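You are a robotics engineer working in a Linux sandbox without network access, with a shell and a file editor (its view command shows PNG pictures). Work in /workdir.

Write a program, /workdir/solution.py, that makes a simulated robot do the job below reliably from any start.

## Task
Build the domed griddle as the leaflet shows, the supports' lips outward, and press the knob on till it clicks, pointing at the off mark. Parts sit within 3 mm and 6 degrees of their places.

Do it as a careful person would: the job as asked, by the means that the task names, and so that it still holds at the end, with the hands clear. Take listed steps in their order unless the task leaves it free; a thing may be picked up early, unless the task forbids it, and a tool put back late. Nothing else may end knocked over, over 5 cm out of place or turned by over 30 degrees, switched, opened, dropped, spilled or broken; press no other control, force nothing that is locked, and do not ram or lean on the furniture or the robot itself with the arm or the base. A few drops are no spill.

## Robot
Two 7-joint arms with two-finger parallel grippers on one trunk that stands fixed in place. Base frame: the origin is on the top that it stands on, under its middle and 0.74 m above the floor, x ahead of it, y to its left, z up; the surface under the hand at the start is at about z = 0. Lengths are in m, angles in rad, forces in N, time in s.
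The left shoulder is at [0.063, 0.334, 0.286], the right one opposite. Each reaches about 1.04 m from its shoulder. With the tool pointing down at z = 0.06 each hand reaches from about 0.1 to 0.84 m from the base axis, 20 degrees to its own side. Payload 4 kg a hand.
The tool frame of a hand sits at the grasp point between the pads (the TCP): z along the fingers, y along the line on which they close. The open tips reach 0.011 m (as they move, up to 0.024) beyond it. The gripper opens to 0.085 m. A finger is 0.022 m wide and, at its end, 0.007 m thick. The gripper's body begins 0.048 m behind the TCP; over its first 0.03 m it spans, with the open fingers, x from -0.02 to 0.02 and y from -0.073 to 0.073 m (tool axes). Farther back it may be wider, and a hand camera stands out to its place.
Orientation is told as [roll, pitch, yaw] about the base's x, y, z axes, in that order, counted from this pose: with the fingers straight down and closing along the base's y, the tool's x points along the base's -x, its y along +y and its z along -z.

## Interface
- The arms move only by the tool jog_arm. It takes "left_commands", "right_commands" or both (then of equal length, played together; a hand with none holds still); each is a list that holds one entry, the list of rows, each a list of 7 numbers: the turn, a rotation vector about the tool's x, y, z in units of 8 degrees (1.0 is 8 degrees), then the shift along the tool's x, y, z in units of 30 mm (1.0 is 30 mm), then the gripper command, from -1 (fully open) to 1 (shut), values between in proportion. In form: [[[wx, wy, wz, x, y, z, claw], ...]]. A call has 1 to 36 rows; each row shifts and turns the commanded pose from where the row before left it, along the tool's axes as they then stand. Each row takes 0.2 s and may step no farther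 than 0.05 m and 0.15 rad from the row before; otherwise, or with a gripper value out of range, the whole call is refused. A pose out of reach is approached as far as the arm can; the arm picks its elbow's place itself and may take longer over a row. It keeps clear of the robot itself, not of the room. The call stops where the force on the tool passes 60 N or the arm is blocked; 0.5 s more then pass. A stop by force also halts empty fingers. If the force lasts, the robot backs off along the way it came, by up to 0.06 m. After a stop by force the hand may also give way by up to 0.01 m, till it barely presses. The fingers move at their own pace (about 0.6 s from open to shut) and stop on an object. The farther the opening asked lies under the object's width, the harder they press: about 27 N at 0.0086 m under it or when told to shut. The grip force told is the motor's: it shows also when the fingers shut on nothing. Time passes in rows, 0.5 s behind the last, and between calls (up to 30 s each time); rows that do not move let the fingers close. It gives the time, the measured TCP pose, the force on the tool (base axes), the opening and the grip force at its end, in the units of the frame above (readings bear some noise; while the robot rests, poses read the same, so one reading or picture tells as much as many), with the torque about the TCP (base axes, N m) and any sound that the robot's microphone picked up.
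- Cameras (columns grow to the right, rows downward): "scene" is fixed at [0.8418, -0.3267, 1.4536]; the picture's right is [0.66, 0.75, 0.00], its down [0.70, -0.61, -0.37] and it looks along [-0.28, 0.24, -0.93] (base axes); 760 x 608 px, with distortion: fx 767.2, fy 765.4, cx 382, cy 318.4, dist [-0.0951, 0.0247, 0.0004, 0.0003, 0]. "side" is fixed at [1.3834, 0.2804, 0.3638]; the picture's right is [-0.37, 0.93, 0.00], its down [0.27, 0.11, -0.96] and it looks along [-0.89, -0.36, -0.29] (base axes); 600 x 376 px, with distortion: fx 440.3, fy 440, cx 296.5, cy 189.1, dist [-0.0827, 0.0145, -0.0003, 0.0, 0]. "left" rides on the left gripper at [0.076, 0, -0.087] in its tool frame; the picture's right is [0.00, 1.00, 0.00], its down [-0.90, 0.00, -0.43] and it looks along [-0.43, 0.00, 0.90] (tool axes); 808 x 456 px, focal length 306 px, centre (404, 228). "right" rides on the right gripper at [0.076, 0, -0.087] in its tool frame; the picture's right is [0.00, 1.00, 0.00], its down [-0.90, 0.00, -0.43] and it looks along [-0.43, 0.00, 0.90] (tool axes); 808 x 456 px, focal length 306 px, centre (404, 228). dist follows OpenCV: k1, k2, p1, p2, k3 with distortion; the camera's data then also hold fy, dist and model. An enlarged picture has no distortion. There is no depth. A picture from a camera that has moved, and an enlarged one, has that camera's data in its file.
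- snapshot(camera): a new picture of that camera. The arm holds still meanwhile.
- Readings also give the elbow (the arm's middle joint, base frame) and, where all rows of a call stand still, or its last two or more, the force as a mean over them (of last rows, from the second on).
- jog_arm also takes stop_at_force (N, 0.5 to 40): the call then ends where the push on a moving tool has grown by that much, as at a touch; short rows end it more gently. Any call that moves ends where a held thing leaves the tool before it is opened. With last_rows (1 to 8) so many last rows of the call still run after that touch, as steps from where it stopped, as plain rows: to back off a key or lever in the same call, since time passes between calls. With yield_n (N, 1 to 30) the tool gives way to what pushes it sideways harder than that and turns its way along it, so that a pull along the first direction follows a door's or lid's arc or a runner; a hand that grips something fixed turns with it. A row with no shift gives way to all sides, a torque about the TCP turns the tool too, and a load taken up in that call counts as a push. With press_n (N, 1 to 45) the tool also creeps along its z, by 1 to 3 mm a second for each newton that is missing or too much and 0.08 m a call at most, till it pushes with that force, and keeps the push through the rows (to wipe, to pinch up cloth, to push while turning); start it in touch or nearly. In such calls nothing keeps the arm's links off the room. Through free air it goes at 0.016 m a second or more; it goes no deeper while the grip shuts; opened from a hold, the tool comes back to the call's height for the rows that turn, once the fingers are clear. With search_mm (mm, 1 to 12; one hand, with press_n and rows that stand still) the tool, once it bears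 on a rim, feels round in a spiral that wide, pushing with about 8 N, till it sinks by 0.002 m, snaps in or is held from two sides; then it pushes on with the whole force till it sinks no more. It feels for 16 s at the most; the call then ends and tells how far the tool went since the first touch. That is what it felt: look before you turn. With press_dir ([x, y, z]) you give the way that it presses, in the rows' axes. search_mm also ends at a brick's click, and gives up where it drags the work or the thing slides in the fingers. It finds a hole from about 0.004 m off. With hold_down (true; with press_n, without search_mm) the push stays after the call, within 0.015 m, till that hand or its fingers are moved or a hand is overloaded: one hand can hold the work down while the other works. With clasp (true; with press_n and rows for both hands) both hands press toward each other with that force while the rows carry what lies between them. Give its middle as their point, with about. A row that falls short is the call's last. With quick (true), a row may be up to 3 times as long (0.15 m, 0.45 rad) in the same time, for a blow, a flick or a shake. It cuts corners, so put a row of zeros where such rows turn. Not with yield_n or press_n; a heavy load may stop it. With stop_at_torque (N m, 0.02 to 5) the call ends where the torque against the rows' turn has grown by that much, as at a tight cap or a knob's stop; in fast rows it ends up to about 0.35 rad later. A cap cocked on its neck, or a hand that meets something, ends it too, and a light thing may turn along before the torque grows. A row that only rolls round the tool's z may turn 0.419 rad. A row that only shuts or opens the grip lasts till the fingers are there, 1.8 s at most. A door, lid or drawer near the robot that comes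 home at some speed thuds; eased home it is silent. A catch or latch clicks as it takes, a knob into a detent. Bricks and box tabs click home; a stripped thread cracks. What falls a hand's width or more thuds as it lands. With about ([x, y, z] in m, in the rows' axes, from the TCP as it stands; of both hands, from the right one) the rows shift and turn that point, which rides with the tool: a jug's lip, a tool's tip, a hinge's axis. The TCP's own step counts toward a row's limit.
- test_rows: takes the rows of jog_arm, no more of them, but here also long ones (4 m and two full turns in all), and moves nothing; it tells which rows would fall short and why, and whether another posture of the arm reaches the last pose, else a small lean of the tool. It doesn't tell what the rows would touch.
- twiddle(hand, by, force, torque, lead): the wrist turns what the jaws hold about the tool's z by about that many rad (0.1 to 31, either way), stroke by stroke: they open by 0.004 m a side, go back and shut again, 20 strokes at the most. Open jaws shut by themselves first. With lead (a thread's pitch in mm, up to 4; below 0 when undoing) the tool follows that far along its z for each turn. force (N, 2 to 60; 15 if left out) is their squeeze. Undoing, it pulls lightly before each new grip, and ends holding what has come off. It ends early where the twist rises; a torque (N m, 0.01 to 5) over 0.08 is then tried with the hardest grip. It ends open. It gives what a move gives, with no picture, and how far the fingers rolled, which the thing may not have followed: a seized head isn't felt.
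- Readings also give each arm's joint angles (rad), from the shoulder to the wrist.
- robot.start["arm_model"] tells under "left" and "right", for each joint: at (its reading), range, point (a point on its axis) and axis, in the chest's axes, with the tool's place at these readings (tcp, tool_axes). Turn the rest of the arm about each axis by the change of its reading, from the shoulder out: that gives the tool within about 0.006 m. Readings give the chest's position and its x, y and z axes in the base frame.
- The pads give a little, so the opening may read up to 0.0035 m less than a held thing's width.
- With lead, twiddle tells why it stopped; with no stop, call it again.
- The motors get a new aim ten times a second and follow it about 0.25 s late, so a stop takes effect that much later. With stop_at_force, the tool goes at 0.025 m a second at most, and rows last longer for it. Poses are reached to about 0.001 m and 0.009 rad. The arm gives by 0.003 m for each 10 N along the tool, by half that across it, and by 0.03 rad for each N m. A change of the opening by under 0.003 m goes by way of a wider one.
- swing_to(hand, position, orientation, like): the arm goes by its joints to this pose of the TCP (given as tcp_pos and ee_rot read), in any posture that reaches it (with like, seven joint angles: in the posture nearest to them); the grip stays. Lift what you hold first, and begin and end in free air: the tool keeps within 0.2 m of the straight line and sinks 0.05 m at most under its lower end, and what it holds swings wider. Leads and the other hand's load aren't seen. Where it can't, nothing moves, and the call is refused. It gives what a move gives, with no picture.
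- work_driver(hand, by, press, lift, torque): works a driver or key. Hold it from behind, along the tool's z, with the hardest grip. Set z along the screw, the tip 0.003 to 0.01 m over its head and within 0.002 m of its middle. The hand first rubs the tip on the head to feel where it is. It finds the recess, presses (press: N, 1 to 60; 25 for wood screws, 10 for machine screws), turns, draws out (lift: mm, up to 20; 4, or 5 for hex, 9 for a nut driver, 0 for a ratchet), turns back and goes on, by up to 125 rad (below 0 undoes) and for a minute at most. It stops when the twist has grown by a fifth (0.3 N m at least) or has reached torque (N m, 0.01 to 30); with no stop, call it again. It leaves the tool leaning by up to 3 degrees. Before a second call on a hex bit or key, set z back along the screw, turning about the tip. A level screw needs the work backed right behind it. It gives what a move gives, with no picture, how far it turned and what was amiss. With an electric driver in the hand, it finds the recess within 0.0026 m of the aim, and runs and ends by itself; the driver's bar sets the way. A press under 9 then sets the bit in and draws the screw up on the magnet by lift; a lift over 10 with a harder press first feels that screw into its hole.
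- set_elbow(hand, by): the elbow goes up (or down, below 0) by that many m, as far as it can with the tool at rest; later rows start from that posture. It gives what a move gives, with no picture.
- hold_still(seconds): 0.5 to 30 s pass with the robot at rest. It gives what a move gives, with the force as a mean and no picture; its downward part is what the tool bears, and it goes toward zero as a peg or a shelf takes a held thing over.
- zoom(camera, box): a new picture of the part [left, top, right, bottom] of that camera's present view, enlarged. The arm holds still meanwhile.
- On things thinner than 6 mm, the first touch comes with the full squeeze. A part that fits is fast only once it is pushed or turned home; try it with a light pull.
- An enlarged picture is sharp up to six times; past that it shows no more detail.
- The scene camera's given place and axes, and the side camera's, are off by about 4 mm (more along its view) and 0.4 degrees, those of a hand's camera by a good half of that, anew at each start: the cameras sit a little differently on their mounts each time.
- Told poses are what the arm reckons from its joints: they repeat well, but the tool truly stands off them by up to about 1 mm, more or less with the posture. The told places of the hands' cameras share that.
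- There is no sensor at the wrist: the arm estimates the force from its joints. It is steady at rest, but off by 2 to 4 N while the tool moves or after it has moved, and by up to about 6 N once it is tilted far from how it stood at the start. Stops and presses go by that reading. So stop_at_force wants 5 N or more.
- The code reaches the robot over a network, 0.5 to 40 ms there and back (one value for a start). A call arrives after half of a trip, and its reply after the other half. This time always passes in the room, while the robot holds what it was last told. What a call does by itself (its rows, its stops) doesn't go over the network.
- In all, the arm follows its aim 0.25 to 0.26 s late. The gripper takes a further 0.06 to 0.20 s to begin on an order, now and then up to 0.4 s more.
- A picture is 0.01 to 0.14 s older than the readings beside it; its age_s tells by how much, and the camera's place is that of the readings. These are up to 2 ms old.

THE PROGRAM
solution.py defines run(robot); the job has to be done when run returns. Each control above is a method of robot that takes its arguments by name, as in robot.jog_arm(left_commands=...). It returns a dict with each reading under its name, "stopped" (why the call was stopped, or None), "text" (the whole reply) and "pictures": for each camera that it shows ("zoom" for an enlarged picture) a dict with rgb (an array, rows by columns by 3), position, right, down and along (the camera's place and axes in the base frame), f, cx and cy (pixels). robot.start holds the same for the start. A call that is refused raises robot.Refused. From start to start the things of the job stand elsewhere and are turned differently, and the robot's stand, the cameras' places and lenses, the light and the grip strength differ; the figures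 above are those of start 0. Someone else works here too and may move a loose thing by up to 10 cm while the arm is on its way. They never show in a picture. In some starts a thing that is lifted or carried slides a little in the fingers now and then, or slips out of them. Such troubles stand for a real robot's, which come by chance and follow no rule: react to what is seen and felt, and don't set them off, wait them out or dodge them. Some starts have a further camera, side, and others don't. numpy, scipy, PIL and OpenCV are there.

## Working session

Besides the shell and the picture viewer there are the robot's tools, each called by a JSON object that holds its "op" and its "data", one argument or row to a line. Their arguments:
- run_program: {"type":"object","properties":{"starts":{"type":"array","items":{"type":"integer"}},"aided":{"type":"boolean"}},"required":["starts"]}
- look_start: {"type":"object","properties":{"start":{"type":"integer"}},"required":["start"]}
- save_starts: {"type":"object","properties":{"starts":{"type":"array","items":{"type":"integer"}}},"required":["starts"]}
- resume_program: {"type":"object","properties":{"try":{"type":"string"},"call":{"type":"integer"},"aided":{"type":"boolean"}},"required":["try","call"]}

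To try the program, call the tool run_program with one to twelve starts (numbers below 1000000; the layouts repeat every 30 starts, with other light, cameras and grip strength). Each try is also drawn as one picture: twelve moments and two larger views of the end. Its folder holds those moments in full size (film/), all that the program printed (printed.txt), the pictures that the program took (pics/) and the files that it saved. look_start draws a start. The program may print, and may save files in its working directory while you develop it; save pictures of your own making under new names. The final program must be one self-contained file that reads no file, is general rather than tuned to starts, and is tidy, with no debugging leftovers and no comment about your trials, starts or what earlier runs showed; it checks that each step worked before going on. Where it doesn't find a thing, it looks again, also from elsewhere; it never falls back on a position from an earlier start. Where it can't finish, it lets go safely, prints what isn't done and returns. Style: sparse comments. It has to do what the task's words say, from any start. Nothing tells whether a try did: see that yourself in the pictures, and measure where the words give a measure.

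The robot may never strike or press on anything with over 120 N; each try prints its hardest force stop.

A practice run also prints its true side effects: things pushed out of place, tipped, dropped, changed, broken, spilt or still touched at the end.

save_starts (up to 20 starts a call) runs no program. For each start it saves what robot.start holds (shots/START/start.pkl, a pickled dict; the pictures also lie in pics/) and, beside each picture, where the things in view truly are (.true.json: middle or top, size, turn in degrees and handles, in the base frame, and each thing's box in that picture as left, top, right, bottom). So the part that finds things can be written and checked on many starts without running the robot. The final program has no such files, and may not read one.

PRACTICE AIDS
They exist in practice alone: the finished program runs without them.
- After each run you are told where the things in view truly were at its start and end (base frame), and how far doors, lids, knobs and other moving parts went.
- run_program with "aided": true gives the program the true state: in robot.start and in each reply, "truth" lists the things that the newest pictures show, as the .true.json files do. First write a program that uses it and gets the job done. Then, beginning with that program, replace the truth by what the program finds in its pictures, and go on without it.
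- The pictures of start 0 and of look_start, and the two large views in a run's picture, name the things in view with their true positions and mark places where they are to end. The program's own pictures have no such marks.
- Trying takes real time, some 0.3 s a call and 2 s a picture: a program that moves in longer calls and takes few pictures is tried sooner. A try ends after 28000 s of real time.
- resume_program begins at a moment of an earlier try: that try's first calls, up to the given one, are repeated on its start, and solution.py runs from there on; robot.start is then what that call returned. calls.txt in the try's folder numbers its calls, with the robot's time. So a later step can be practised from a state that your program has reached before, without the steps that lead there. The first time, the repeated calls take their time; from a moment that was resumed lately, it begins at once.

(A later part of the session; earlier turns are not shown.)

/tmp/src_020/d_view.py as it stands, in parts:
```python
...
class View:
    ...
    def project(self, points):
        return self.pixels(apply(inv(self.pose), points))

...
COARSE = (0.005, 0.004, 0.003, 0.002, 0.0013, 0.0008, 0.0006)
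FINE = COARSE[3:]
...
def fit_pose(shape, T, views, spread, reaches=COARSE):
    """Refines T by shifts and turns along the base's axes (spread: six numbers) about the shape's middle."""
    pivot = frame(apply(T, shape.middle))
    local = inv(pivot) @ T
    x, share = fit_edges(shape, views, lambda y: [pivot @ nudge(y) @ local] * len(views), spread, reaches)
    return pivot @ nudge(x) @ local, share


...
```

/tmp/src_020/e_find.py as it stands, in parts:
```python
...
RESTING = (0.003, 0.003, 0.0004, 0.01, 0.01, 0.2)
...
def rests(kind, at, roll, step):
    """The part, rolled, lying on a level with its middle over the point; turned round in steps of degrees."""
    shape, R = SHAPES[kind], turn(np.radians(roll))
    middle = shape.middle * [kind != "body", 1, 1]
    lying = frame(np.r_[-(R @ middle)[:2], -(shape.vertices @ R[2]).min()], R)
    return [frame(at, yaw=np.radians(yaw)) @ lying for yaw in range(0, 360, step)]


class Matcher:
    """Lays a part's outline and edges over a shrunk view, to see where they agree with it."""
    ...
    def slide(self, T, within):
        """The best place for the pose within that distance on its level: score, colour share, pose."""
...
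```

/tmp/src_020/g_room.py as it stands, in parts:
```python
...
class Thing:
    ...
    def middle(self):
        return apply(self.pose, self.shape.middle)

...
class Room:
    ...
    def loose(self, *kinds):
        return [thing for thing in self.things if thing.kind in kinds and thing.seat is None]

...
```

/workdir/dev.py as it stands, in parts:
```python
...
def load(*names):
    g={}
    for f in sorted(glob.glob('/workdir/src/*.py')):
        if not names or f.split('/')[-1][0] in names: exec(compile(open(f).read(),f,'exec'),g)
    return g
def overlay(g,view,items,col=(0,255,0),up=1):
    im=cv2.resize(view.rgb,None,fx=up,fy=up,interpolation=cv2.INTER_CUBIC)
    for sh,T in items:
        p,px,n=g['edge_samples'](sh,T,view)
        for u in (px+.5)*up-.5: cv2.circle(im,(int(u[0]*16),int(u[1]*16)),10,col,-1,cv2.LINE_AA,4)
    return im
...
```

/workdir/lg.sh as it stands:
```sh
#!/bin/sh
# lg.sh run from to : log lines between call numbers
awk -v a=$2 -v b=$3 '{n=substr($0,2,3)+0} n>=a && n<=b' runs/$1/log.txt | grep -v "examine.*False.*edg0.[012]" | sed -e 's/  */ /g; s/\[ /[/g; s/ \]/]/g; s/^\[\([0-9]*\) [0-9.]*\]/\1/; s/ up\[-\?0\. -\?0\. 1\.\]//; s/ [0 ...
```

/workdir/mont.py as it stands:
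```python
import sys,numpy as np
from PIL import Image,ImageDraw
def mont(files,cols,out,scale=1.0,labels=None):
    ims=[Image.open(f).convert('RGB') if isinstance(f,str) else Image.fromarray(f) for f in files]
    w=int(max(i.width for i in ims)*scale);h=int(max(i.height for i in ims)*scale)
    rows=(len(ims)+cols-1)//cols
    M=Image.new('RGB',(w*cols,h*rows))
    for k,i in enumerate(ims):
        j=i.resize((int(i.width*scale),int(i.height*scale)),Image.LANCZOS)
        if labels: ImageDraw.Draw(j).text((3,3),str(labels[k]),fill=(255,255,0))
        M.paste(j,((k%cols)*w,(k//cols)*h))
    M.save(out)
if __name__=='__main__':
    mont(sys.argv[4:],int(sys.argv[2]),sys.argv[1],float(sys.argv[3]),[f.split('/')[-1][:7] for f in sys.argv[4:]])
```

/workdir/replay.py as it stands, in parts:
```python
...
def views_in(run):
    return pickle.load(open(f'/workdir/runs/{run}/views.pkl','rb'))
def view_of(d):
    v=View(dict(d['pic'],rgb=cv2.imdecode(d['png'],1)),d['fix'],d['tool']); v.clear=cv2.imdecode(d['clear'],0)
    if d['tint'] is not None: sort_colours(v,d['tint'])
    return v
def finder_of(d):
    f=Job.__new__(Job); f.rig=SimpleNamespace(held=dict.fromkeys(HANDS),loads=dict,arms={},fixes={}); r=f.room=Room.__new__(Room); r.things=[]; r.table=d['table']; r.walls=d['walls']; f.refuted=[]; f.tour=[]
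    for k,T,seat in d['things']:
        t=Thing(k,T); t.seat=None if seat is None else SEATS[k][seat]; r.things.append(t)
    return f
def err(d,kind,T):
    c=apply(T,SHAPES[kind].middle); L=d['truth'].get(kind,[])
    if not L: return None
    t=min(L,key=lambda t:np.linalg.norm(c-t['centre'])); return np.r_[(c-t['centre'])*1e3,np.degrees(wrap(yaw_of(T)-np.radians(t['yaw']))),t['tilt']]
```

```bash
cd /workdir && grep -n "spotted\|forget" runs/020_start10/log.txt | cut -c1-150 | head -40; grep -n " cap " runs/020_start10/log.txt | head -8 | cut -c1-200;  ./lg.sh 020_start10 176 260 200 | grep -v "NONE\|comb\|swing\|False" | head -50; ls runs/020_start10/pics | head -50 | tr '\n' ' '
```

```text
1:[  0    0.0] spotted base [455.8 -98.5   0.1] yaw-179.2 up[-0. -0.  1.]  ERR[-0.2 -7.5  2.6] dyaw-0.2 tilt0
2:[  0    0.0] spotted dome [750.4 -32.7  -0. ] yaw45.5 up[-0. -0.  1.]  ERR[-10.6  -6.7  -0.7] dyaw-179.5 tilt0
3:[  0    0.0] spotted leaflet [ 536.  -372.2    0. ] yaw178.3 up[ 0. -0.  1.]  ERR[-6.  -3.5 -0.5] dyaw0.3 tilt0
4:[  0    0.0] spotted rack [ 210.9 -190.     0. ] yaw5.4 up[ 0. -0.  1.] 
5:[  0    0.0] spotted ring [ 246. -116.    0.] yaw0.0 up[0. 0. 1.]  ERR[-8. -7.  0.] dyaw106.0 tilt0
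6:[  0    0.0] spotted support [ 258. -260.    0.] yaw0.0 up[0. 0. 1.]  ERR[-1.  -2.  18.8] dyaw-164.0 tilt90
7:[  0    0.0] spotted support [ 162. -284.    0.] yaw0.0 up[0. 0. 1.]  ERR[-1.  -3.  -0.1] dyaw-177.0 tilt0
8:[  0    0.0] spotted support [ 102. -272.    0.] yaw0.0 up[0. 0. 1.]  ERR[-6.  -6.  -0.1] dyaw146.0 tilt0
9:[  0    0.0] spotted cap [250. -28.   0.] yaw0.0 up[0. 0. 1.]  ERR[-7.  -9.  -0.5] dyaw-156.0 tilt0
10:[  0    0.0] spotted knob [138. -88.   0.] yaw0.0 up[0. 0. 1.]  ERR[ -4.  -13.   -0.7] dyaw-50.0 tilt0
161:[ 91  241.1] > forget cap
333:[177  396.3] > forget cap
437:[232  504.5] spotted cap [250. -32.   0.] yaw0.0 up[0. 0. 1.]  ERR[ -7.  -13.   -0.5] dyaw-156.0 tilt0
675:[370  762.7] spotted support [ 238. -300.    0.] yaw0.0 up[0. 0. 1.]  ERR[  5.  -12.   14.8] dyaw159.0 tilt90
766:[431  859.3] > forget support
770:[432  859.3] spotted support [210.  16.   0.] yaw0.0 up[0. 0. 1.]  ERR[-15.   -9.  -10.1] dyaw-163.0 tilt90
9:[  0    0.0] spotted cap [250. -28.   0.] yaw0.0 up[0. 0. 1.]  ERR[-7.  -9.  -0.5] dyaw-156.0 tilt0
60:[ 24  100.3] examine cap True col0.27 edg0.78 [256.5 -18.5   0. ] yaw-0.9 up[-0.  0.  1.] ERR[-0.5  0.5 -0.5] dyaw-156.9 tilt0 0.5s
160:[ 91  241.1] examine cap False col0.62 edg0.35 [255.2 -16.8   0. ] yaw0.9 up[0. 0. 1.] ERR[-1.8  2.2 -0.5] dyaw-155.1 tilt0 0.5s
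188:[113  271.9] > comb cap right
189:[113  271.9] examine cap False col0.00 edg0.00 [471.  188.6   0. ] yaw0.0 up[0. 0. 1.] ERR[214.  207.6  -0.5] dyaw-156.0 tilt0 0.2s
190:[113  271.9] examine cap False col0.00 edg0.00 [366.  28.   0.] yaw0.0 up[0. 0. 1.] ERR[109.   47.   -0.5] dyaw-156.0 tilt0 0.2s
191:[113  271.9] examine cap False col-0.98 edg0.18 [ 585.5 -238.4   27.8] yaw-45.8 up[0. 1. 0.] ERR[ 322.4 -225.3   18.8] dyaw158.2 tilt0 0.3s
192:[113  271.9] examine cap False col0.00 edg0.00 [570.  28.   0.] yaw0.0 up[0. 0. 1.] ERR[313.   47.   -0.5] dyaw-156.0 tilt0 0.2s
177 examine cap True col0.52 edg0.35 [404.8 -299.7 27.8] yaw152.5 up[0. 1. -0.] ERR[151.7 -273.2 18.8] dyaw-3.5 tilt0
177 > forget cap
177 ! fit_part no grip suits the cap
177 > fit_part cap
178 route left 4
186 route left 2
192 route right 2
197 route right 3
204 route right 2
217 route right 3
222 route right 2
231 ! fit_part the cap is nowhere to be seen
231 > fit_part cap
232 spotted cap [250. -32. 0.] yaw0.0 ERR[-7. -13. -0.5] dyaw-156.0 tilt0
232 plan_move cap left goal[457. -112.6 63.5] yaw-74.1 c1.6 w0.0556 lean0
232 > study cap
235 rack fit [219.8 -184.6 0.] yaw0.3 share0.70
235 examine knob True col0.31 edg0.68 [141.3 -74.8 -0.] yaw51.4 ERR[-0.7 0.2 -0.7] dyaw1.4 tilt0
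236 examine cap True col0.86 edg0.66 [257.2 -18.9 0.] yaw-0.3 ERR[0.2 0.1 -0.5] dyaw-156.3 tilt0
236 plan_move cap left goal[457. -112.6 63.5] yaw15.9 c1.4 w0.0556 lean0
236 > take
237 . jog_a 1 l[248.2 -32.4 128.3] F[-0.7 -0.1 0.5] g0.0693 
239 examine cap True col0.85 edg0.66 [257.3 -18.7 0.1] yaw-1.8 ERR[0.2 0.3 -0.4] dyaw-157.8 tilt0
240 . jog_a 1 l[257.2 -18.9 115.9] F[-0.7 0.5 0.3] g0.0693 
241 . jog_a 19 stop_=7 l[257.2 -18.4 30.1] F[-0.7 -0.5 0.4] g0.0693 
242 . jog_a 1 l[257.3 -18.5 30.4] F[-0.7 -1.1 0.9] g0.0556 
243 . jog_a 7 l[256.5 -18.4 116.1] F[-0.5 -1.2 -1.9] g0.0556 
245 measure_base [456.2 -90.5 -0.1] yaw-179.6 ERR[0.2 0.5 2.4] dyaw-0.6 tilt0 share0.87
246 . jog_a 3 l[456.4 -113.2 113.1] F[-1.3 0.3 -1.9] g0.0556 
248 in_hand cap change 0.5mm 0.2deg ERR[0.6 1. 1.7] dyaw-156.7 tilt0
248 measure_base [456.1 -90.4 -0.2] yaw-179.6 ERR[0.1 0.6 2.3] dyaw-0.6 tilt0 share0.88
249 . jog_a 3 l[456. -113.2 104.5] F[-0.6 -1.2 -1.5] g0.0556 
249 settle [-0. -0.1 0.4] [-0.09 0.11 -0.13]
250 . jog_a 10 stop_=7 l[456. -113.7 93.3] F[-0.6 -0.2 0.9] g0.0556 STOP in row 9 (left hand): touch 
250 lower True [-0. -0.6 1.2]
251 . jog_a 1 l[456. -113.7 93.3] F[-1. -0.5 0.9] g0.0659 
252 . jog_a 6 l[455.2 -113.5 158.6] F[0.3 -1.2 0.3] g0.0659 
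253 sits cap True off [0.6 0.8 0.2] yaw0.5 up[0.01 0.01 1.] col0.85 edg0.75 ERR[0.8 0.4 -0.] dyaw8.9 tilt0
253 > fit_part support
253 plan_move support left goal[540.3 -63.5 40.7] yaw30.4 c1.8 w0.0132 lean10
253 > study support
255 leaflet fit [543. -360.7 0.] yaw179.9 ERR[1. 8. -0.6] dyaw1.9 tilt0 share0.95
255 rack fit [219.8 -184.7 0.] yaw-0.1 share0.70
255 examine support True col0.90 edg0.79 [161.5 -281.2 -0.] yaw177.5 ERR[-1.5 -0.2 -0.2] dyaw0.5 tilt0
256 examine support True col0.89 edg0.81 [266.8 -233.1 6.5] yaw163.1 up[-0. -1. 0.] ERR[0.3 0.2 -0.5] dyaw-0.9 tilt90
256 plan_move support left goal[371.5 -64.7 40.8] yaw150.4 c3.1 w0.0132 lean20
256 > study support
258 rack fit [220.6 -185. 0.] yaw-0.3 share0.75
258 examine support True col0.82 edg0.82 [267.3 -233.6 6.4] yaw163.2 up[-0. -1. 0.] ERR[0.8 -0.3 -0.5] dyaw-0.8 tilt90
258 examine support True col0.83 edg0.73 [107.3 -266.4 -0.] yaw-146.3 ERR[-0.7 -0.4 -0.2] dyaw-0.3 tilt0
000_left.json 000_left.png 000_right.json 000_right.png 000_scene.json 000_scene.png 000_side.json 000_side.png 003_left.json 003_left.png 006_left.json 006_left.png 009_left.json 009_left.png 013_right.json 013_right.png 016_right.json 016_right.png 019_right.json 019_right.png 020_scene.json 020_scene.png 022_right.json 022_right.png 023_zoom.json 023_zoom.png 025_zoom.json 025_zoom.png 027_scene.json 027_scene.png 029_right.json 029_right.png 030_zoom.json 030_zoom.png 034_right.json 034_right.png 035_zoom.json 035_zoom.png 039_zoom.json 039_zoom.png 051_scene.json 051_scene.png 053_right.json 053_right.png 054_zoom.json 054_zoom.png 056_zoom.json 056_zoom.png 057_scene.json 057_scene.png 
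```

```bash
cd /workdir && ls runs/020_start10/f169* runs/020_start10/f177* runs/020_start10/f091*; python3 mont.py /tmp/m.png 2 0.8 $(ls runs/020_start10/f169* | tail -1) $(ls runs/020_start10/f177* | tail -1) $(ls runs/020_start10/f091*cap* | tail -1) runs/020_start10/pics/000_scene.png
```

```text
runs/020_start10/f091_061_ex_cap.jpg
runs/020_start10/f091_062_ex_knob.jpg
runs/020_start10/f169_159_ex_cap.jpg
runs/020_start10/f169_160_ex_cap.jpg
runs/020_start10/f177_162_ex_cap.jpg
runs/020_start10/f177_163_ex_cap.jpg
runs/020_start10/f177_164_ex_cap.jpg
```

View /tmp/m.png

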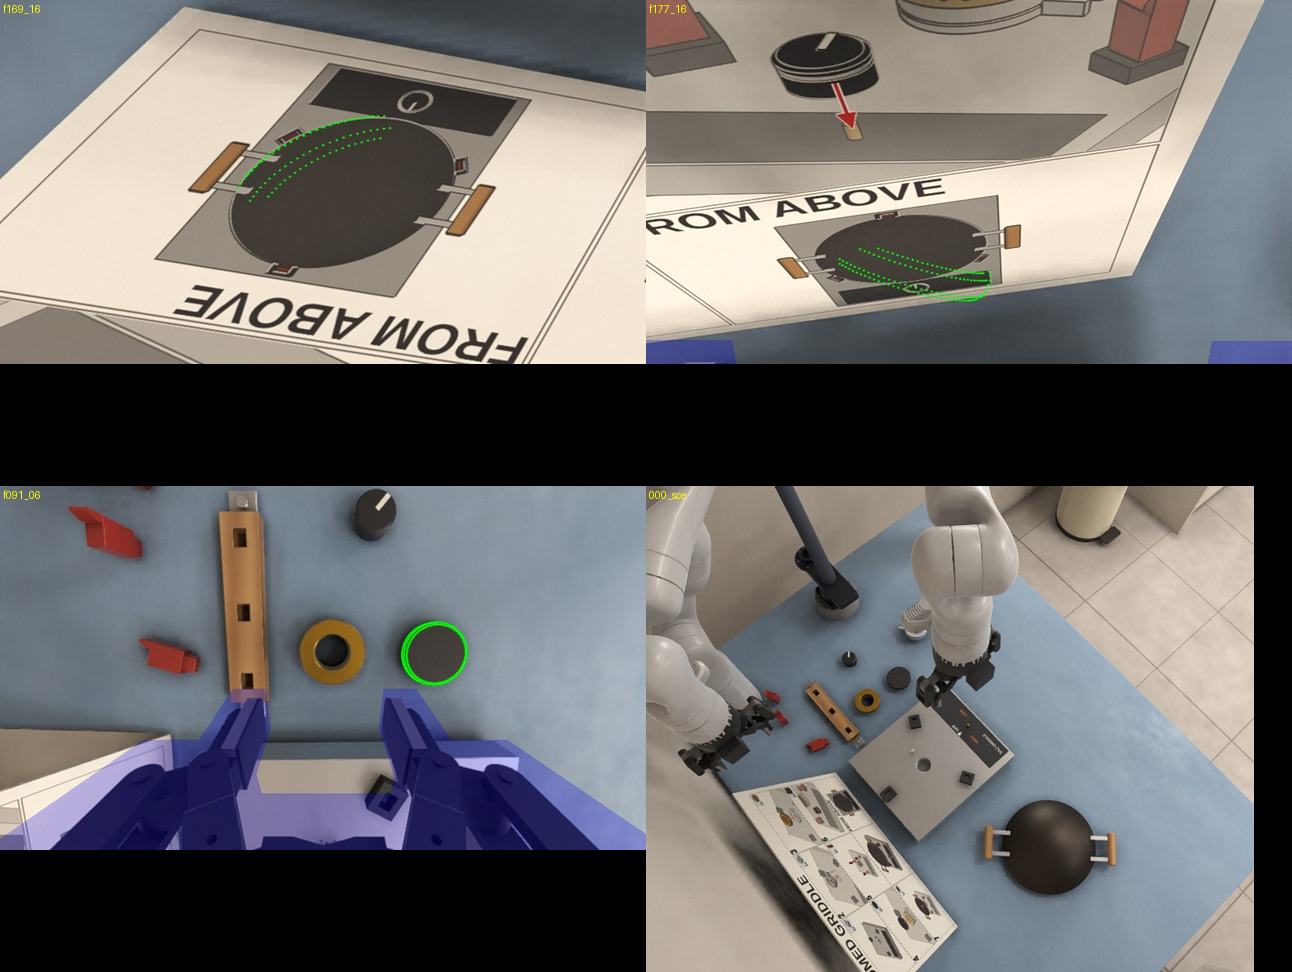

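```bash
cd /workdir && ./lg.sh 020_start15 33 46 200 | grep -v NONE; echo ....; ./lg.sh 020_start15 272 306 200 | grep -v NONE; echo ....; ./lg.sh 020_start15 360 420 170 | grep -v "NONE\|settle\|measure_base"
```

```text
33 . jog_a 3 r[389.1 221.4 100.3] F[2.1 -0.3 -1.] g0.0507 
33 lower False [0.4 -0.1 34.5]
34 . jog_a 2 r[388.8 221.5 106.7] F[1.1 0.9 -0.3] g0.0507 
36 in_hand body change 2.2mm 4.6deg ERR[-1.1 1.9 -1.9] dyaw-4.1 tilt9
36 measure_base [367.3 217.3 0.2] yaw-84.1 ERR[0.2 0.3 2.7] dyaw-0.1 tilt0 share0.80
37 . jog_a 3 r[388.3 220.7 99.] F[-0.1 0. -1.5] g0.0507 
38 . jog_a 3 r[388.7 220.9 97.9] F[0.2 -0.4 -0.4] g0.0507 
39 . jog_a 3 r[389.3 220. 98.7] F[0.1 -0.1 -0.5] g0.0507 
39 settle [0.3 -0.5 0.1] [0.09 0.09 0.1]
40 . jog_a 21 stop_=7 r[387.7 220.8 79.5] F[-0.4 1.9 0.4] g0.0511 STOP in row 13 (right hand): touch 
41 . jog_a 6 press=12 searc=3 r[387.1 223.4 69.7] F[-0.6 -1.4 1.5] g0.0511 STOP in row 6 (right hand): it sank and bears again, or is held from two sides the right tool went since the first touch: [-0
42 . jog_a 4 r[387.8 224.1 107.1] F[0.5 -0.6 -0.6] g0.0511 
42 lower False [-1.2 3.6 41.5]
43 . jog_a 2 r[389.1 220.5 106.2] F[0. -0.4 -0.7] g0.0511 
45 ! in_hand the body doesn't show in the fingers
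45 ! fit_part the body doesn't show in the fingers
46 . jog_a 5 r[389.2 220.2 171.4] F[0.2 0.8 -0.8] g0.0511 
46 > set_down right
....
272 . swing 0 r[337.3 103.2 149.5] F[0.3 0.1 -0.9] g0.0141 dq0.03 
273 measure_base [367.7 217.2 -0.1] yaw-84.3 ERR[0.6 0.1 2.4] dyaw-0.3 tilt0 share0.58
274 . jog_a 4 r[343.6 117.1 106.3] F[0.4 -2.8 1.1] g0.0141 
276 in_hand support change 0.8mm 0.4deg ERR[-0.8 -1.6 1.7] dyaw180.0 tilt0
276 measure_base [367.6 216.9 0.3] yaw-84.1 ERR[0.6 -0.3 2.8] dyaw-0.1 tilt0 share0.64
277 . jog_a 3 r[343.6 115.8 98.2] F[0.6 -1.6 -0.4] g0.0141 
278 . jog_a 3 r[343.6 115.8 97.9] F[0.3 -1.9 -0.9] g0.0141 
278 settle [-0.1 0.2 0.4] [0.01 -0.17 0.1]
279 . jog_a 12 stop_=7 r[343.4 115.8 95.1] F[-0.4 -2.3 -0.2] g0.0141 STOP in row 4 (right hand): touch 
280 . jog_a 6 press=12 r[343.4 115. 94.3] F[-2.3 -5.5 11.] g0.0141 
281 . jog_a 2 r[344.2 116. 99.5] F[0.3 -0.7 -2.] g0.0141 
281 lower False [0.5 0.4 17.]
282 . jog_a 2 r[343.1 115.5 105.7] F[0.4 -1.4 -1.1] g0.0141 
284 in_hand support change 0.3mm 0.0deg ERR[-1.2 -2.1 1.9] dyaw-179.4 tilt0
284 measure_base [367.6 216.8 0.2] yaw-84.1 ERR[0.7 -0.3 2.7] dyaw-0.1 tilt0 share0.70
285 . jog_a 3 r[343.3 115.6 98.4] F[0.9 -2. 0.5] g0.0141 
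286 . jog_a 3 r[343.5 115.8 98.2] F[0.5 -1.7 -0.5] g0.0141 
286 settle [-0.3 0.2 0.4] [-0.07 0.27 0.18]
287 . jog_a 12 stop_=7 r[343.4 115.5 94.7] F[0.8 -2. 1.4] g0.0141 STOP in row 4 (right hand): touch 
288 . jog_a 6 press=12 searc=3 r[342.9 113.5 84.8] F[-0.4 -1.8 2.7] g0.0141 STOP in row 6 (right hand): it sank and bears again, or is held from two sides the right tool went since the first touch: [-
288 lower True [-0.9 -2.1 2.]
289 . jog_a 1 r[343. 113.6 84.8] F[0. -1.4 1.5] g0.0241 
290 . jog_a 6 r[337.3 101.3 149.8] F[-0.1 0.3 0.6] g0.0241 
291 sits support False off [-2. -0.5 0.] yaw-179.3 up[0.02 0.01 1.] col0.79 edg0.72 ERR[0.8 1.5 -0.1] dyaw0.6 tilt0
291 > check support
292 . swing 0 r[631.7 -328.5 339.] F[0.9 0.1 0.8] g0.0241 dq0.07 
293 . swing 0 l[342.3 130.9 168.5] F[-0.9 -1.6 -3.7] g0.0622 dq0.01 
294 measure_base [367.1 217.1 -0.] yaw-84.3 ERR[0.2 0. 2.5] dyaw-0.3 tilt0 share0.81
295 sits support False off [-0.9 0.9 0.] yaw-179.7 up[0. -0.02 1.] col0.82 edg0.85 ERR[0.2 0.9 -0.2] dyaw0.0 tilt0
296 . swing 0 l[352.2 122.6 167.8] F[-1.4 -0.5 -3.6] g0.0622 dq0.01 
297 measure_base [367.3 217.7 -0.1] yaw-84.3 ERR[0.4 0.6 2.4] dyaw-0.3 tilt0 share0.85
298 sits support False off [-0.1 -0.1 0.] yaw-179.5 col0.91 edg0.77 ERR[-0.2 1.2 -0.3] dyaw0.2 tilt0
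298 ! check the support doesn't sit right
298 ! fit_part the support doesn't sit right
298 > fit_part support
298 plan_move support right goal[332.9 299. 41.1] yaw125.7 c4.5 w0.0132 lean50
298 > study support
299 . swing 0 l[465.1 329. 199.8] F[0.2 -1.1 -2.8] g0.0622 dq0.04 
300 . swing 0 r[389.8 31.3 130.7] F[1.7 1.4 0.8] g0.0241 dq0.02 
301 rack fit [485.7 -79.7 0.] yaw90.0 share0.86
303 . swing 0 r[612. -178.5 339.1] F[0.4 2.6 0.5] g0.0241 dq0.03 
304 . swing 0 l[390.9 27.4 131.3] F[0.4 -2.4 -4.2] g0.0622 dq0.01 
305 > forget support
305 ! study the support isn't where it was
305 ! fit_part the support isn't where it was
305 > fit_part support
306 spotted support [446. -224. 0.] yaw0.0 ERR[-2. 10. 14.8] dyaw23.0 tilt90
306 plan_move support left goal[332.9 299. 41.1] yaw125.7 c1.8 w0.0132 lean10
306 > study support
....
360 . jog_a 3 l[348.6 127.7 104.4] F[-0.6 -1.4 -2.2] g0.0141 
361 . jog_a 12 stop_=7 l[349.1 128.8 102.7] F[0.5 -0.3 -1.3] g0.0141 STOP in row 4 (left hand): touch 
362 . jog_a 6 press=12 searc=3 l[349.6 129.4 94.2] F[0. -1.9 -1.] g0.0141 STOP in row 6 (left hand): it sank and bears again, or is held from two sides the left tool went
363 . jog_a 2 l[349.2 128.9 112.1] F[-0.3 -0.3 -3.1] g0.0141 
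363 lower False [1. 1.4 22.6]
364 . jog_a 2 l[348. 127.2 112.5] F[0. 0.2 -3.8] g0.0141 
366 in_hand support change 0.8mm 0.3deg ERR[0.7 2.6 4.3] dyaw0.5 tilt0
367 . jog_a 3 l[347.8 127.8 104.2] F[1. 0.3 -0.2] g0.0141 
368 . jog_a 3 l[348.2 127.3 104.3] F[-0.6 2.5 2.1] g0.0141 
369 . jog_a 12 stop_=7 l[348.6 127.7 103.3] F[0. 0.1 0.5] g0.0141 STOP in row 4 (left hand): touch 
370 . jog_a 6 press=12 searc=3 l[349.1 129.4 94.1] F[0. -0.2 -1.] g0.0141 STOP in row 6 (left hand): it sank and bears again, or is held from two sides the left tool went
371 . jog_a 2 l[348.8 129.4 111.8] F[-0.1 -1.4 -1.9] g0.0141 
371 lower False [0.7 2.3 22.9]
372 . jog_a 2 l[348.6 127.1 111.9] F[-0.2 -0.3 -2.5] g0.0141 
374 in_hand support change 0.5mm 0.2deg ERR[1.3 2.9 4.4] dyaw0.0 tilt1
375 . jog_a 3 l[348.2 127.8 104.4] F[0.4 -0.3 -2.2] g0.0141 
376 . jog_a 3 l[348.6 127.1 104.5] F[1.9 1.1 -1.7] g0.0141 
377 . jog_a 3 l[348.6 127.2 104.5] F[2.2 1.1 -0.1] g0.0141 
378 . jog_a 12 stop_=7 l[348.8 128.2 103.4] F[1.1 0.3 -0.8] g0.0141 STOP in row 4 (left hand): touch 
379 . jog_a 6 press=12 searc=3 l[349. 129.6 94.2] F[-0.1 -1. -3.] g0.0141 STOP in row 6 (left hand): it sank and bears again, or is held from two sides the left tool went
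380 . jog_a 2 l[348.4 129.8 112.2] F[-2.1 -2.2 -2.7] g0.0141 
380 lower False [0.4 2.7 23.2]
381 . jog_a 2 l[348.5 127.3 111.5] F[-1.5 -1.3 -2.5] g0.0141 
383 in_hand support change 0.3mm 0.2deg ERR[1.1 3. 4.1] dyaw0.6 tilt1
384 . jog_a 3 l[348.8 127.2 104.2] F[0.2 -2.3 -1.1] g0.0141 
385 . jog_a 3 l[348.6 127.2 104.2] F[1.3 -1.2 1.5] g0.0141 
386 . jog_a 3 l[348.5 127.2 104.2] F[1.4 -1.1 1.6] g0.0141 
387 . jog_a 12 stop_=7 l[347.6 127.6 104.1] F[0.9 -2.7 -1.] g0.0141 STOP in row 3 (left hand): touch 
388 . jog_a 6 press=12 searc=3 l[349.1 129.3 94.] F[0. -1.4 -1.] g0.0141 STOP in row 6 (left hand): it sank and bears again, or is held from two sides the left tool went 
389 . jog_a 2 l[348.9 129.3 111.8] F[0.8 -1.3 -3.6] g0.0141 
389 lower False [0.9 2.3 23.]
390 . jog_a 2 l[347.8 126.7 111.6] F[0.6 -0.2 -3.3] g0.0141 
392 in_hand support change 0.5mm 0.0deg ERR[1.3 2.1 4.7] dyaw0.6 tilt1
393 . jog_a 3 l[348.2 127.9 104.1] F[1.8 -0.6 -3.3] g0.0141 
394 . jog_a 3 l[348.1 127.8 104.2] F[1.8 -0.5 -3.1] g0.0141 
395 . jog_a 3 l[348.3 127.7 104.2] F[1.9 1.6 -1.6] g0.0141 
396 . jog_a 12 stop_=7 l[348.6 127.7 103.9] F[0.3 0.1 -2.3] g0.0141 STOP in row 4 (left hand): touch 
397 . jog_a 6 press=12 searc=3 l[349.2 129.5 94.] F[1.4 -2.5 -3.] g0.0141 STOP in row 6 (left hand): it sank and bears again, or is held from two sides the left tool went
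398 . jog_a 2 l[348.3 129.6 112.2] F[1.8 -1.8 -2.9] g0.0141 
398 lower False [0.3 2.3 23.6]
398 ! fit_part the support doesn't go in
399 . jog_a 6 l[348.2 130.2 177.4] F[1.3 -1. -3.6] g0.0141 
399 > set_down left
400 . swing 0 r[611.6 -178.4 338.9] F[0.5 0.1 1.2] g0.0241 dq0.06 
401 . swing 0 l[297.1 -28.5 149.7] F[1. -0.8 -2.9] g0.0141 dq0.01 
402 . jog_a 4 l[297.8 -27.1 77.9] F[0.7 -1.9 -1.3] g0.0141 
402 > ease_down
403 . jog_a 11 stop_=6 l[298.4 -26.6 53.1] F[-1.2 -0.8 0.] g0.0141 STOP in row 9 (left hand): touch 
404 . jog_a 1 l[298.5 -26.6 53.] F[-1. -1.3 -0.5] g0.0241 
405 . jog_a 6 l[297.8 -27.2 139.6] F[-0.4 -1.9 -4.4] g0.0241 
405 > fit_part support
405 plan_move support left goal[349.5 130.7 40.8] yaw-114.2 c1.4 w0.0132 lean0
405 > study support
406 . swing 0 l[300.2 -25.6 151.9] F[-0.6 -0.9 -2.6] g0.0241 dq0.02 
408 examine support True col0.87 edg0.93 [299.9 -25.3 0.] yaw-135.1 ERR[-0.2 0.7 -0.1] dyaw-0.1 tilt0
408 plan_move support left goal[349.5 130.7 40.8] yaw-114.2 c1.4 w0.0132 lean0
408 > take
409 . jog_a 1 l[300.1 -25.4 151.5] F[-1.3 -0.8 -2.2] g0.0259 
410 . swing 0 l[300. -25.4 115.3] F[0.4 -1.5 -3.2] g0.0259 dq0.01 
411 examine support True col0.88 edg0.92 [299.8 -25.3 -0.] yaw-135.3 ERR[-0.2 0.7 -0.2] dyaw-0.3 tilt0
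412 . jog_a 1 l[300.1 -25.4 115.3] F[0.2 -1.9 -3.8] g0.0259 
413 . jog_a 15 stop_=7 l[300.4 -25.5 46.5] F[0.2 -1.8 -3.3] g0.0259 
414 . jog_a 1 l[300.4 -25.5 46.4] F[0.5 -1.7 -3.1] g0.0141 
415 . jog_a 6 l[299.7 -25.2 114.4] F[-0.4 -1.5 -2.7] g0.0141 
416 . swing 0 l[349.3 131.3 150.1] F[-0.9 -1.2 -2.9] g0.0141 dq0.01 
418 . jog_a 3 l[350.1 130.7 111.4] F[-0.6 -0.5 -3.7] g0.0141 
420 in_hand support change 2.1mm 0.5deg ERR[-0.1 -0.1 0.4] dyaw-0.1 tilt0
```

```bash
cd /workdir && ./lg.sh 020_start15 258 272 200 | grep -v NONE; echo ....; ./lg.sh 020_start15 338 360 170 | grep -v "NONE\|settle"; ls runs/020_start15/f26[0-9]* runs/020_start15/f27* runs/020_start15/f35*
```

```text
258 examine support True col0.85 edg0.54 [414.5 21.1 10.8] yaw112.2 up[-1. -0. 0.] ERR[-1. 0.4 -0.1] dyaw-30.8 tilt90
259 examine support True col0.79 edg0.71 [415.3 20.2 10.9] yaw61.4 up[-1. -0. -0.] ERR[-0.2 -0.4 -0.1] dyaw-81.6 tilt90
259 plan_move support right goal[332.4 298.4 40.8] yaw125.8 c5.3 w0.0132 lean50
259 > take
260 . jog_a 1 r[631.5 -328.6 338.9] F[-0.1 1.3 0.8] g0.0259 
261 . swing 0 l[560.2 191.2 530.8] F[-1.7 -1. -1.9] g0.0622 dq0.06 
262 . swing 0 r[350.8 42.5 114.9] F[-1.3 -0.6 1.9] g0.0259 dq0.02 
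263 examine support True col0.88 edg0.63 [415.9 21.7 10.9] yaw-1.7 up[1. -0. 0.] ERR[0.5 1.2 -0.1] dyaw-144.7 tilt90
263 plan_move support right goal[349.5 130.4 40.5] yaw-114.2 c4.6 w0.0132 lean50
264 . jog_a 1 r[350.8 42.4 114.9] F[-1.2 -0.8 1.8] g0.0259 
265 . swing 0 r[350.5 44.9 114.3] F[-0.6 -0.7 0.8] g0.0259 dq0.01 
266 examine support True col0.86 edg0.65 [415.7 21.6 10.8] yaw-10.0 up[1. -0. 0.] ERR[0.3 1.2 -0.1] dyaw-153.0 tilt90
267 . jog_a 1 r[349.9 44.6 115.7] F[0.5 0.2 1.8] g0.0259 
268 . jog_a 20 stop_=7 r[376.2 35.3 27.1] F[-0.9 0.2 2.1] g0.0259 
269 . jog_a 1 r[376.2 35.5 27.] F[-0.6 0.6 2.] g0.0141 
270 . jog_a 8 r[349.4 44.7 115.1] F[2.4 -0.8 0.9] g0.0141 
270 route right 2
271 . swing 0 r[352.2 83. 161.3] F[0.1 0.4 -0.6] g0.0141 dq0.03 
272 . swing 0 r[337.3 103.2 149.5] F[0.3 0.1 -0.9] g0.0141 dq0.03 
....
338 . jog_a 1 l[578.9 328.4 531.7] F[-1.9 -2.3 -2.9] g0.0259 
339 . swing 0 r[281. -198.7 238.8] F[1.6 -0.1 1.1] g0.0241 dq0.02 
340 . swing 0 l[350.5 129.9 138.6] F[-0.5 -2.3 -1.5] g0.0259 dq0.01 
341 examine support True col0.88 edg0.84 [350.7 130.5 40.8] yaw66.9 ERR[0.7 0.4 -0.3] dyaw0.9 tilt0
342 . jog_a 1 l[351.4 131. 139.] F[-1. -2.3 -2.5] g0.0259 
343 . jog_a 12 stop_=7 l[350.5 131.1 89.1] F[-0.9 -1.2 -1.8] g0.0259 
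344 . jog_a 1 l[350.4 131.1 88.9] F[-0.8 -1.4 -1.6] g0.0141 
345 . jog_a 5 l[351.1 130.5 139.2] F[0.6 -1.5 -2.9] g0.0141 
346 . swing 0 l[349.8 130. 149.7] F[-0.3 -0.8 -3.8] g0.0141 dq0.04 
347 measure_base [366.9 217.6 -0.1] yaw-84.3 ERR[-0.1 0.6 2.4] dyaw-0.3 tilt0 share0.94
348 . jog_a 3 l[349.3 131.5 111.8] F[1.2 -1.8 -1.4] g0.0141 
350 in_hand support change 3.1mm 0.2deg ERR[0.3 1.8 3.3] dyaw-0.0 tilt0
350 measure_base [367.1 217.5 -0.] yaw-84.2 ERR[0.1 0.5 2.5] dyaw-0.2 tilt0 share0.94
351 . jog_a 3 l[348.4 129.1 105.9] F[1.4 -0.7 -1.2] g0.0141 
352 . jog_a 3 l[348.6 128.3 105.6] F[0.6 -0.6 -1.4] g0.0141 
353 . jog_a 12 stop_=7 l[349.4 129.5 102.1] F[2.9 -0.2 -1.1] g0.0141 STOP in row 5 (left hand): touch 
354 . jog_a 6 press=12 l[349.4 129.5 94.] F[0.6 2.2 11.3] g0.0141 
355 . jog_a 2 l[348.9 128.4 108.7] F[-1.9 -1.2 -3.4] g0.0141 
355 lower False [0.5 -0.2 18.4]
356 . jog_a 2 l[348.1 128.8 114.] F[-1.2 -2. -2.9] g0.0141 
358 in_hand support change 0.7mm 0.9deg ERR[1.2 3. 4.] dyaw0.7 tilt0
358 measure_base [367.2 217.6 -0.3] yaw-84.3 ERR[0.2 0.6 2.2] dyaw-0.3 tilt0 share0.95
359 . jog_a 3 l[347.6 127.8 104.6] F[-0.8 -0.8 -2.2] g0.0141 
360 . jog_a 3 l[348.6 127.7 104.4] F[-0.6 -1.4 -2.2] g0.0141 
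runs/020_start15/f263_081_ex_support.jpg
runs/020_start15/f266_082_ex_support.jpg
runs/020_start15/f273_083_base.jpg
runs/020_start15/f276_084_held_support.jpg
runs/020_start15/f276_085_base.jpg
runs/020_start15/f350_110_held_support.jpg
runs/020_start15/f350_111_base.jpg
runs/020_start15/f358_112_held_support.jpg
runs/020_start15/f358_113_base.jpg
```

```bash
cd /workdir && R=runs/020_start15; python3 mont.py /tmp/m.png 2 0.8 $R/f259* $R/f263_081* $R/f276_084* $R/f350_110* $R/f358_112* $(ls $R/f420*held*)
```

```text
(no output)
```

View /tmp/m.png

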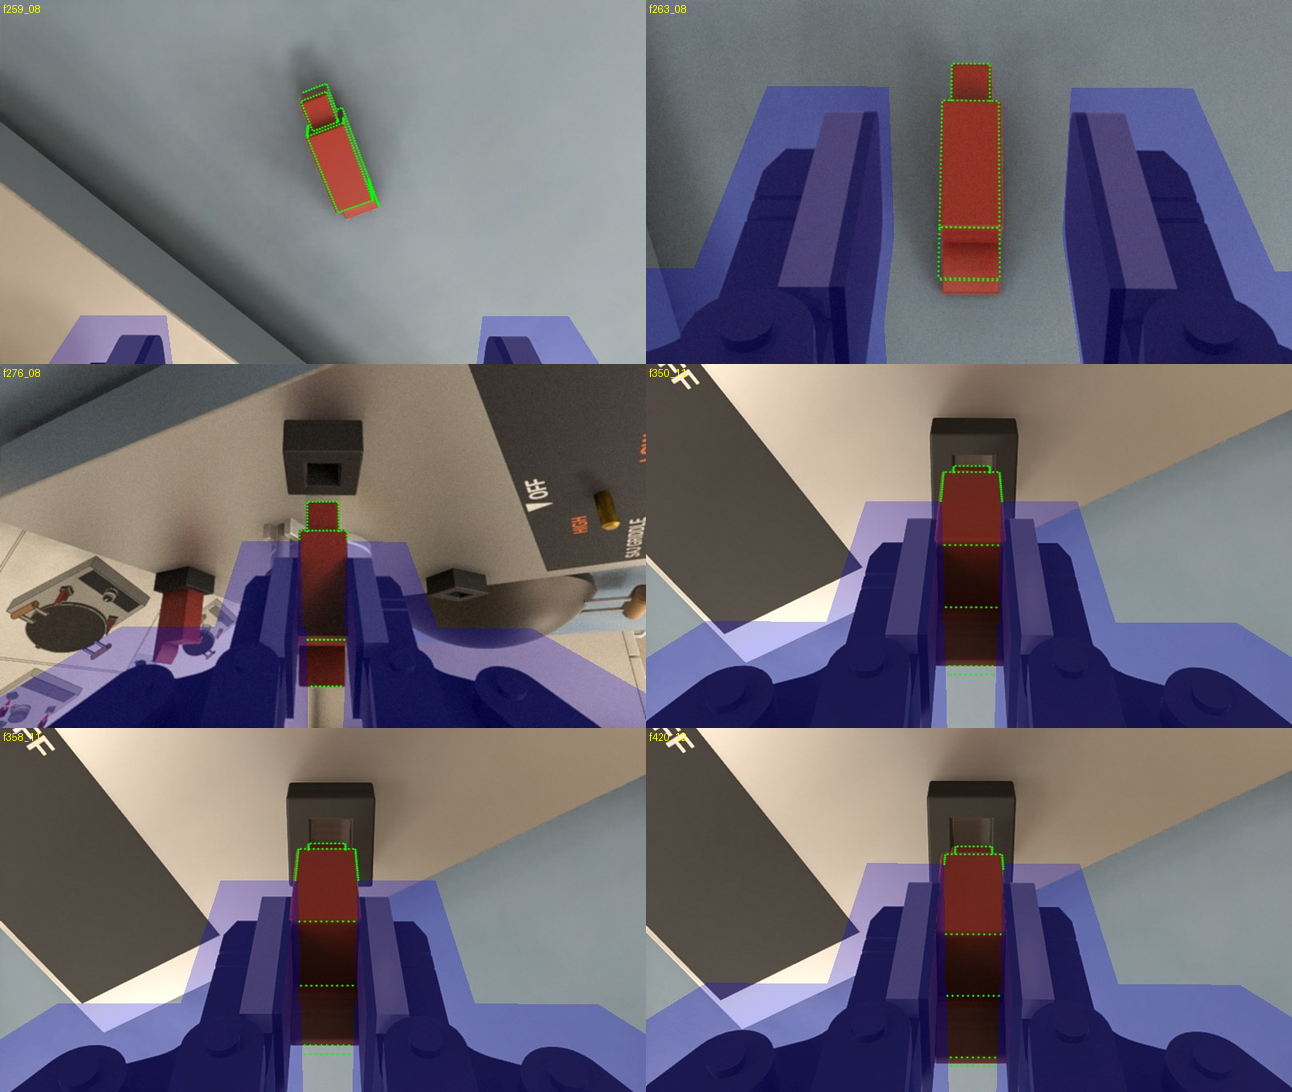

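```bash
cd /workdir && cat replay.py; python3 - <<'E'
import json,glob
for f in glob.glob('/workdir/shots/0/pics/*scene.true.json'):
    for t in json.load(open(f))['things']:
        if 'support' in t['name']: print(t); break
E
```

```text
from dev import *
G=load(); globals().update(G)
np.set_printoptions(precision=2,suppress=True,linewidth=170)
def views_in(run):
    return pickle.load(open(f'/workdir/runs/{run}/views.pkl','rb'))
def view_of(d):
    v=View(dict(d['pic'],rgb=cv2.imdecode(d['png'],1)),d['fix'],d['tool']); v.clear=cv2.imdecode(d['clear'],0)
    if d['tint'] is not None: sort_colours(v,d['tint'])
    return v
def finder_of(d):
    f=Job.__new__(Job); f.rig=SimpleNamespace(held=dict.fromkeys(HANDS),loads=dict,arms={},fixes={}); r=f.room=Room.__new__(Room); r.things=[]; r.table=d['table']; r.walls=d['walls']; f.refuted=[]; f.tour=[]
    for k,T,seat in d['things']:
        t=Thing(k,T); t.seat=None if seat is None else SEATS[k][seat]; r.things.append(t)
    return f
def err(d,kind,T):
    c=apply(T,SHAPES[kind].middle); L=d['truth'].get(kind,[])
    if not L: return None
    t=min(L,key=lambda t:np.linalg.norm(c-t['centre'])); return np.r_[(c-t['centre'])*1e3,np.degrees(wrap(yaw_of(T)-np.radians(t['yaw']))),t['tilt']]
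{'name': 'dome support', 'centre': [0.269, -0.119, 0.007], 'size': [0.022, 0.014, 0.052], 'yaw': -137.0, 'tilt': 90, 'foot_top_z': [0.0, 0.014], 'box': [269, 304, 282, 331]}
```

```bash
cd /workdir && export OMP_NUM_THREADS=1 OPENBLAS_NUM_THREADS=1 && cat > t8.py <<'E'
from replay import *
V=views_in('020_start15'); D={d['call']:d for d in V}
ims=[]
for c in (259,263):
    d=D[c]; v=view_of(d); f=finder_of(d)
    th=min(f.room.loose('support'),key=lambda t:np.linalg.norm(t.middle[:2]-(0.415,0.02)))
    print(c,d['truth']['support'])
    m=Matcher('support',v,th.middle,0.012); v.blockers=[]
    for roll in (90*Y,-90*Y):
        best=max((m.slide(T,0.012) for T in rests('support',th.middle*[1,1,0],roll,5)),key=lambda r:r[0])
        T,share=fit_pose(th.shape,best[2],[v],RESTING,COARSE[2:]); T,share=fit_pose(th.shape,T,[v],RESTING,FINE)
        print(roll,T[2,:3],best[0],m.slide(T,0.001)[:2],share,err(d,'support',T))
        im=overlay(G,v,[(th.shape,T)],up=2); p=v.project(th.middle)*2; x,y=int(p[0]),int(p[1]); ims.append(im[max(y-380,0):y+380,x-200:x+200])
h=max(i.shape[0] for i in ims); Image.fromarray(np.hstack([np.pad(i,((0,h-i.shape[0]),(0,0),(0,0))) for i in ims])).save('/tmp/m.png')
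E
python3 t8.py
```

```text
259 [{'name': 'dome support', 'centre': [0.427, 0.035, 0.026], 'size': [0.022, 0.014, 0.052], 'yaw': -166.0, 'tilt': 0, 'foot_top_z': [0.0, 0.052]}, {'name': 'dome support', 'centre': [0.427, 0.035, 0.094], 'size': [0.022, 0.014, 0.052], 'yaw': -166.0, 'tilt': 0, 'foot_top_z': [0.068, 0.12]}, {'name': 'dome support', 'centre': [0.406, -0.214, 0.026], 'size': [0.022, 0.014, 0.052], 'yaw': -23.0, 'tilt': 0, 'foot_top_z': [0.0, 0.052]}, {'name': 'dome support', 'centre': [0.406, -0.214, 0.093], 'size': [0.022, 0.014, 0.052], 'yaw': -23.0, 'tilt': 0, 'foot_top_z': [0.067, 0.119]}, {'name': 'dome support', 'centre': [0.552, -0.027, 0.026], 'size': [0.022, 0.014, 0.052], 'yaw': -18.0, 'tilt': 0, 'foot_top_z': [0.0, 0.052]}, {'name': 'dome support', 'centre': [0.548, -0.027, 0.094], 'size': [0.022, 0.014, 0.052], 'yaw': -18.0, 'tilt': 0, 'foot_top_z': [0.068, 0.12]}, {'name': 'dome support', 'centre': [0.521, 0.174, 0.182], 'size': [0.022, 0.014, 0.052], 'yaw': 0.0, 'tilt': 11, 'foot_top_z': [0.154, 0.21]}, {'name': 'dome support', 'centre': [0.482, 0.229, 0.128], 'size': [0.022, 0.014, 0.052], 'yaw': 6.0, 'tilt': 0, 'foot_top_z': [0.102, 0.154]}, {'name': 'dome support', 'centre': [0.487, 0.229, 0.082], 'size': [0.022, 0.014, 0.052], 'yaw': 6.0, 'tilt': 1, 'foot_top_z': [0.056, 0.108]}, {'name': 'dome support', 'centre': [0.486, 0.229, 0.067], 'size': [0.022, 0.014, 0.052], 'yaw': 6.0, 'tilt': 0, 'foot_top_z': [0.041, 0.093]}, {'name': 'dome support', 'centre': [0.391, 0.029, 0.011], 'size': [0.022, 0.014, 0.052], 'yaw': 143.0, 'tilt': 90, 'foot_top_z': [0.0, 0.022]}, {'name': 'dome support', 'centre': [0.448, -0.234, 0.011], 'size': [0.022, 0.014, 0.052], 'yaw': -23.0, 'tilt': 90, 'foot_top_z': [0.0, 0.022]}]
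[ 0. 90.  0.] [-1. -0.  0.] 0.6051868726667933 (np.float64(0.5954878745573018), np.float32(0.8308693)) 0.6727010607719421 [-0.12  0.27 -0.08  5.95 90.  ]
[ -0. -90.  -0.] [ 1.  0. -0.] 0.49303375836393765 (np.float64(0.48819958820687787), np.float32(0.5927572)) 0.5869954228401184 [-0.06 -0.43 -0.13 72.06 90.  ]
263 [{'name': 'dome support', 'centre': [0.427, 0.035, 0.026], 'size': [0.022, 0.014, 0.052], 'yaw': -166.0, 'tilt': 0, 'foot_top_z': [0.0, 0.052]}, {'name': 'dome support', 'centre': [0.427, 0.035, 0.094], 'size': [0.022, 0.014, 0.052], 'yaw': -166.0, 'tilt': 0, 'foot_top_z': [0.068, 0.12]}, {'name': 'dome support', 'centre': [0.406, -0.214, 0.026], 'size': [0.022, 0.014, 0.052], 'yaw': -23.0, 'tilt': 0, 'foot_top_z': [0.0, 0.052]}, {'name': 'dome support', 'centre': [0.406, -0.214, 0.093], 'size': [0.022, 0.014, 0.052], 'yaw': -23.0, 'tilt': 0, 'foot_top_z': [0.067, 0.119]}, {'name': 'dome support', 'centre': [0.552, -0.027, 0.026], 'size': [0.022, 0.014, 0.052], 'yaw': -18.0, 'tilt': 0, 'foot_top_z': [0.0, 0.052]}, {'name': 'dome support', 'centre': [0.548, -0.027, 0.094], 'size': [0.022, 0.014, 0.052], 'yaw': -18.0, 'tilt': 0, 'foot_top_z': [0.068, 0.12]}, {'name': 'dome support', 'centre': [0.521, 0.174, 0.182], 'size': [0.022, 0.014, 0.052], 'yaw': 0.0, 'tilt': 11, 'foot_top_z': [0.154, 0.21]}, {'name': 'dome support', 'centre': [0.482, 0.229, 0.128], 'size': [0.022, 0.014, 0.052], 'yaw': 6.0, 'tilt': 0, 'foot_top_z': [0.102, 0.154]}, {'name': 'dome support', 'centre': [0.487, 0.229, 0.082], 'size': [0.022, 0.014, 0.052], 'yaw': 6.0, 'tilt': 1, 'foot_top_z': [0.056, 0.108]}, {'name': 'dome support', 'centre': [0.486, 0.229, 0.067], 'size': [0.022, 0.014, 0.052], 'yaw': 6.0, 'tilt': 0, 'foot_top_z': [0.041, 0.093]}, {'name': 'dome support', 'centre': [0.391,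 0.029, 0.011], 'size': [0.022, 0.014, 0.052], 'yaw': 143.0, 'tilt': 90, 'foot_top_z': [0.0, 0.022]}, {'name': 'dome support', 'centre': [0.448, -0.234, 0.011], 'size': [0.022, 0.014, 0.052], 'yaw': -23.0, 'tilt': 90, 'foot_top_z': [0.0, 0.022]}]
[ 0. 90.  0.] [-1.  0. -0.] 0.5894750148342256 (np.float64(0.6113074463671574), np.float32(0.9134207)) 0.9219754338264465 [  0.47   1.06  -0.11 120.23  90.  ]
[ -0. -90.  -0.] [ 1. -0.  0.] 0.5449069267299238 (np.float64(0.5554564866369519), np.float32(0.8792316)) 0.6428903937339783 [   0.52    1.21   -0.1  -133.44   90.  ]
```

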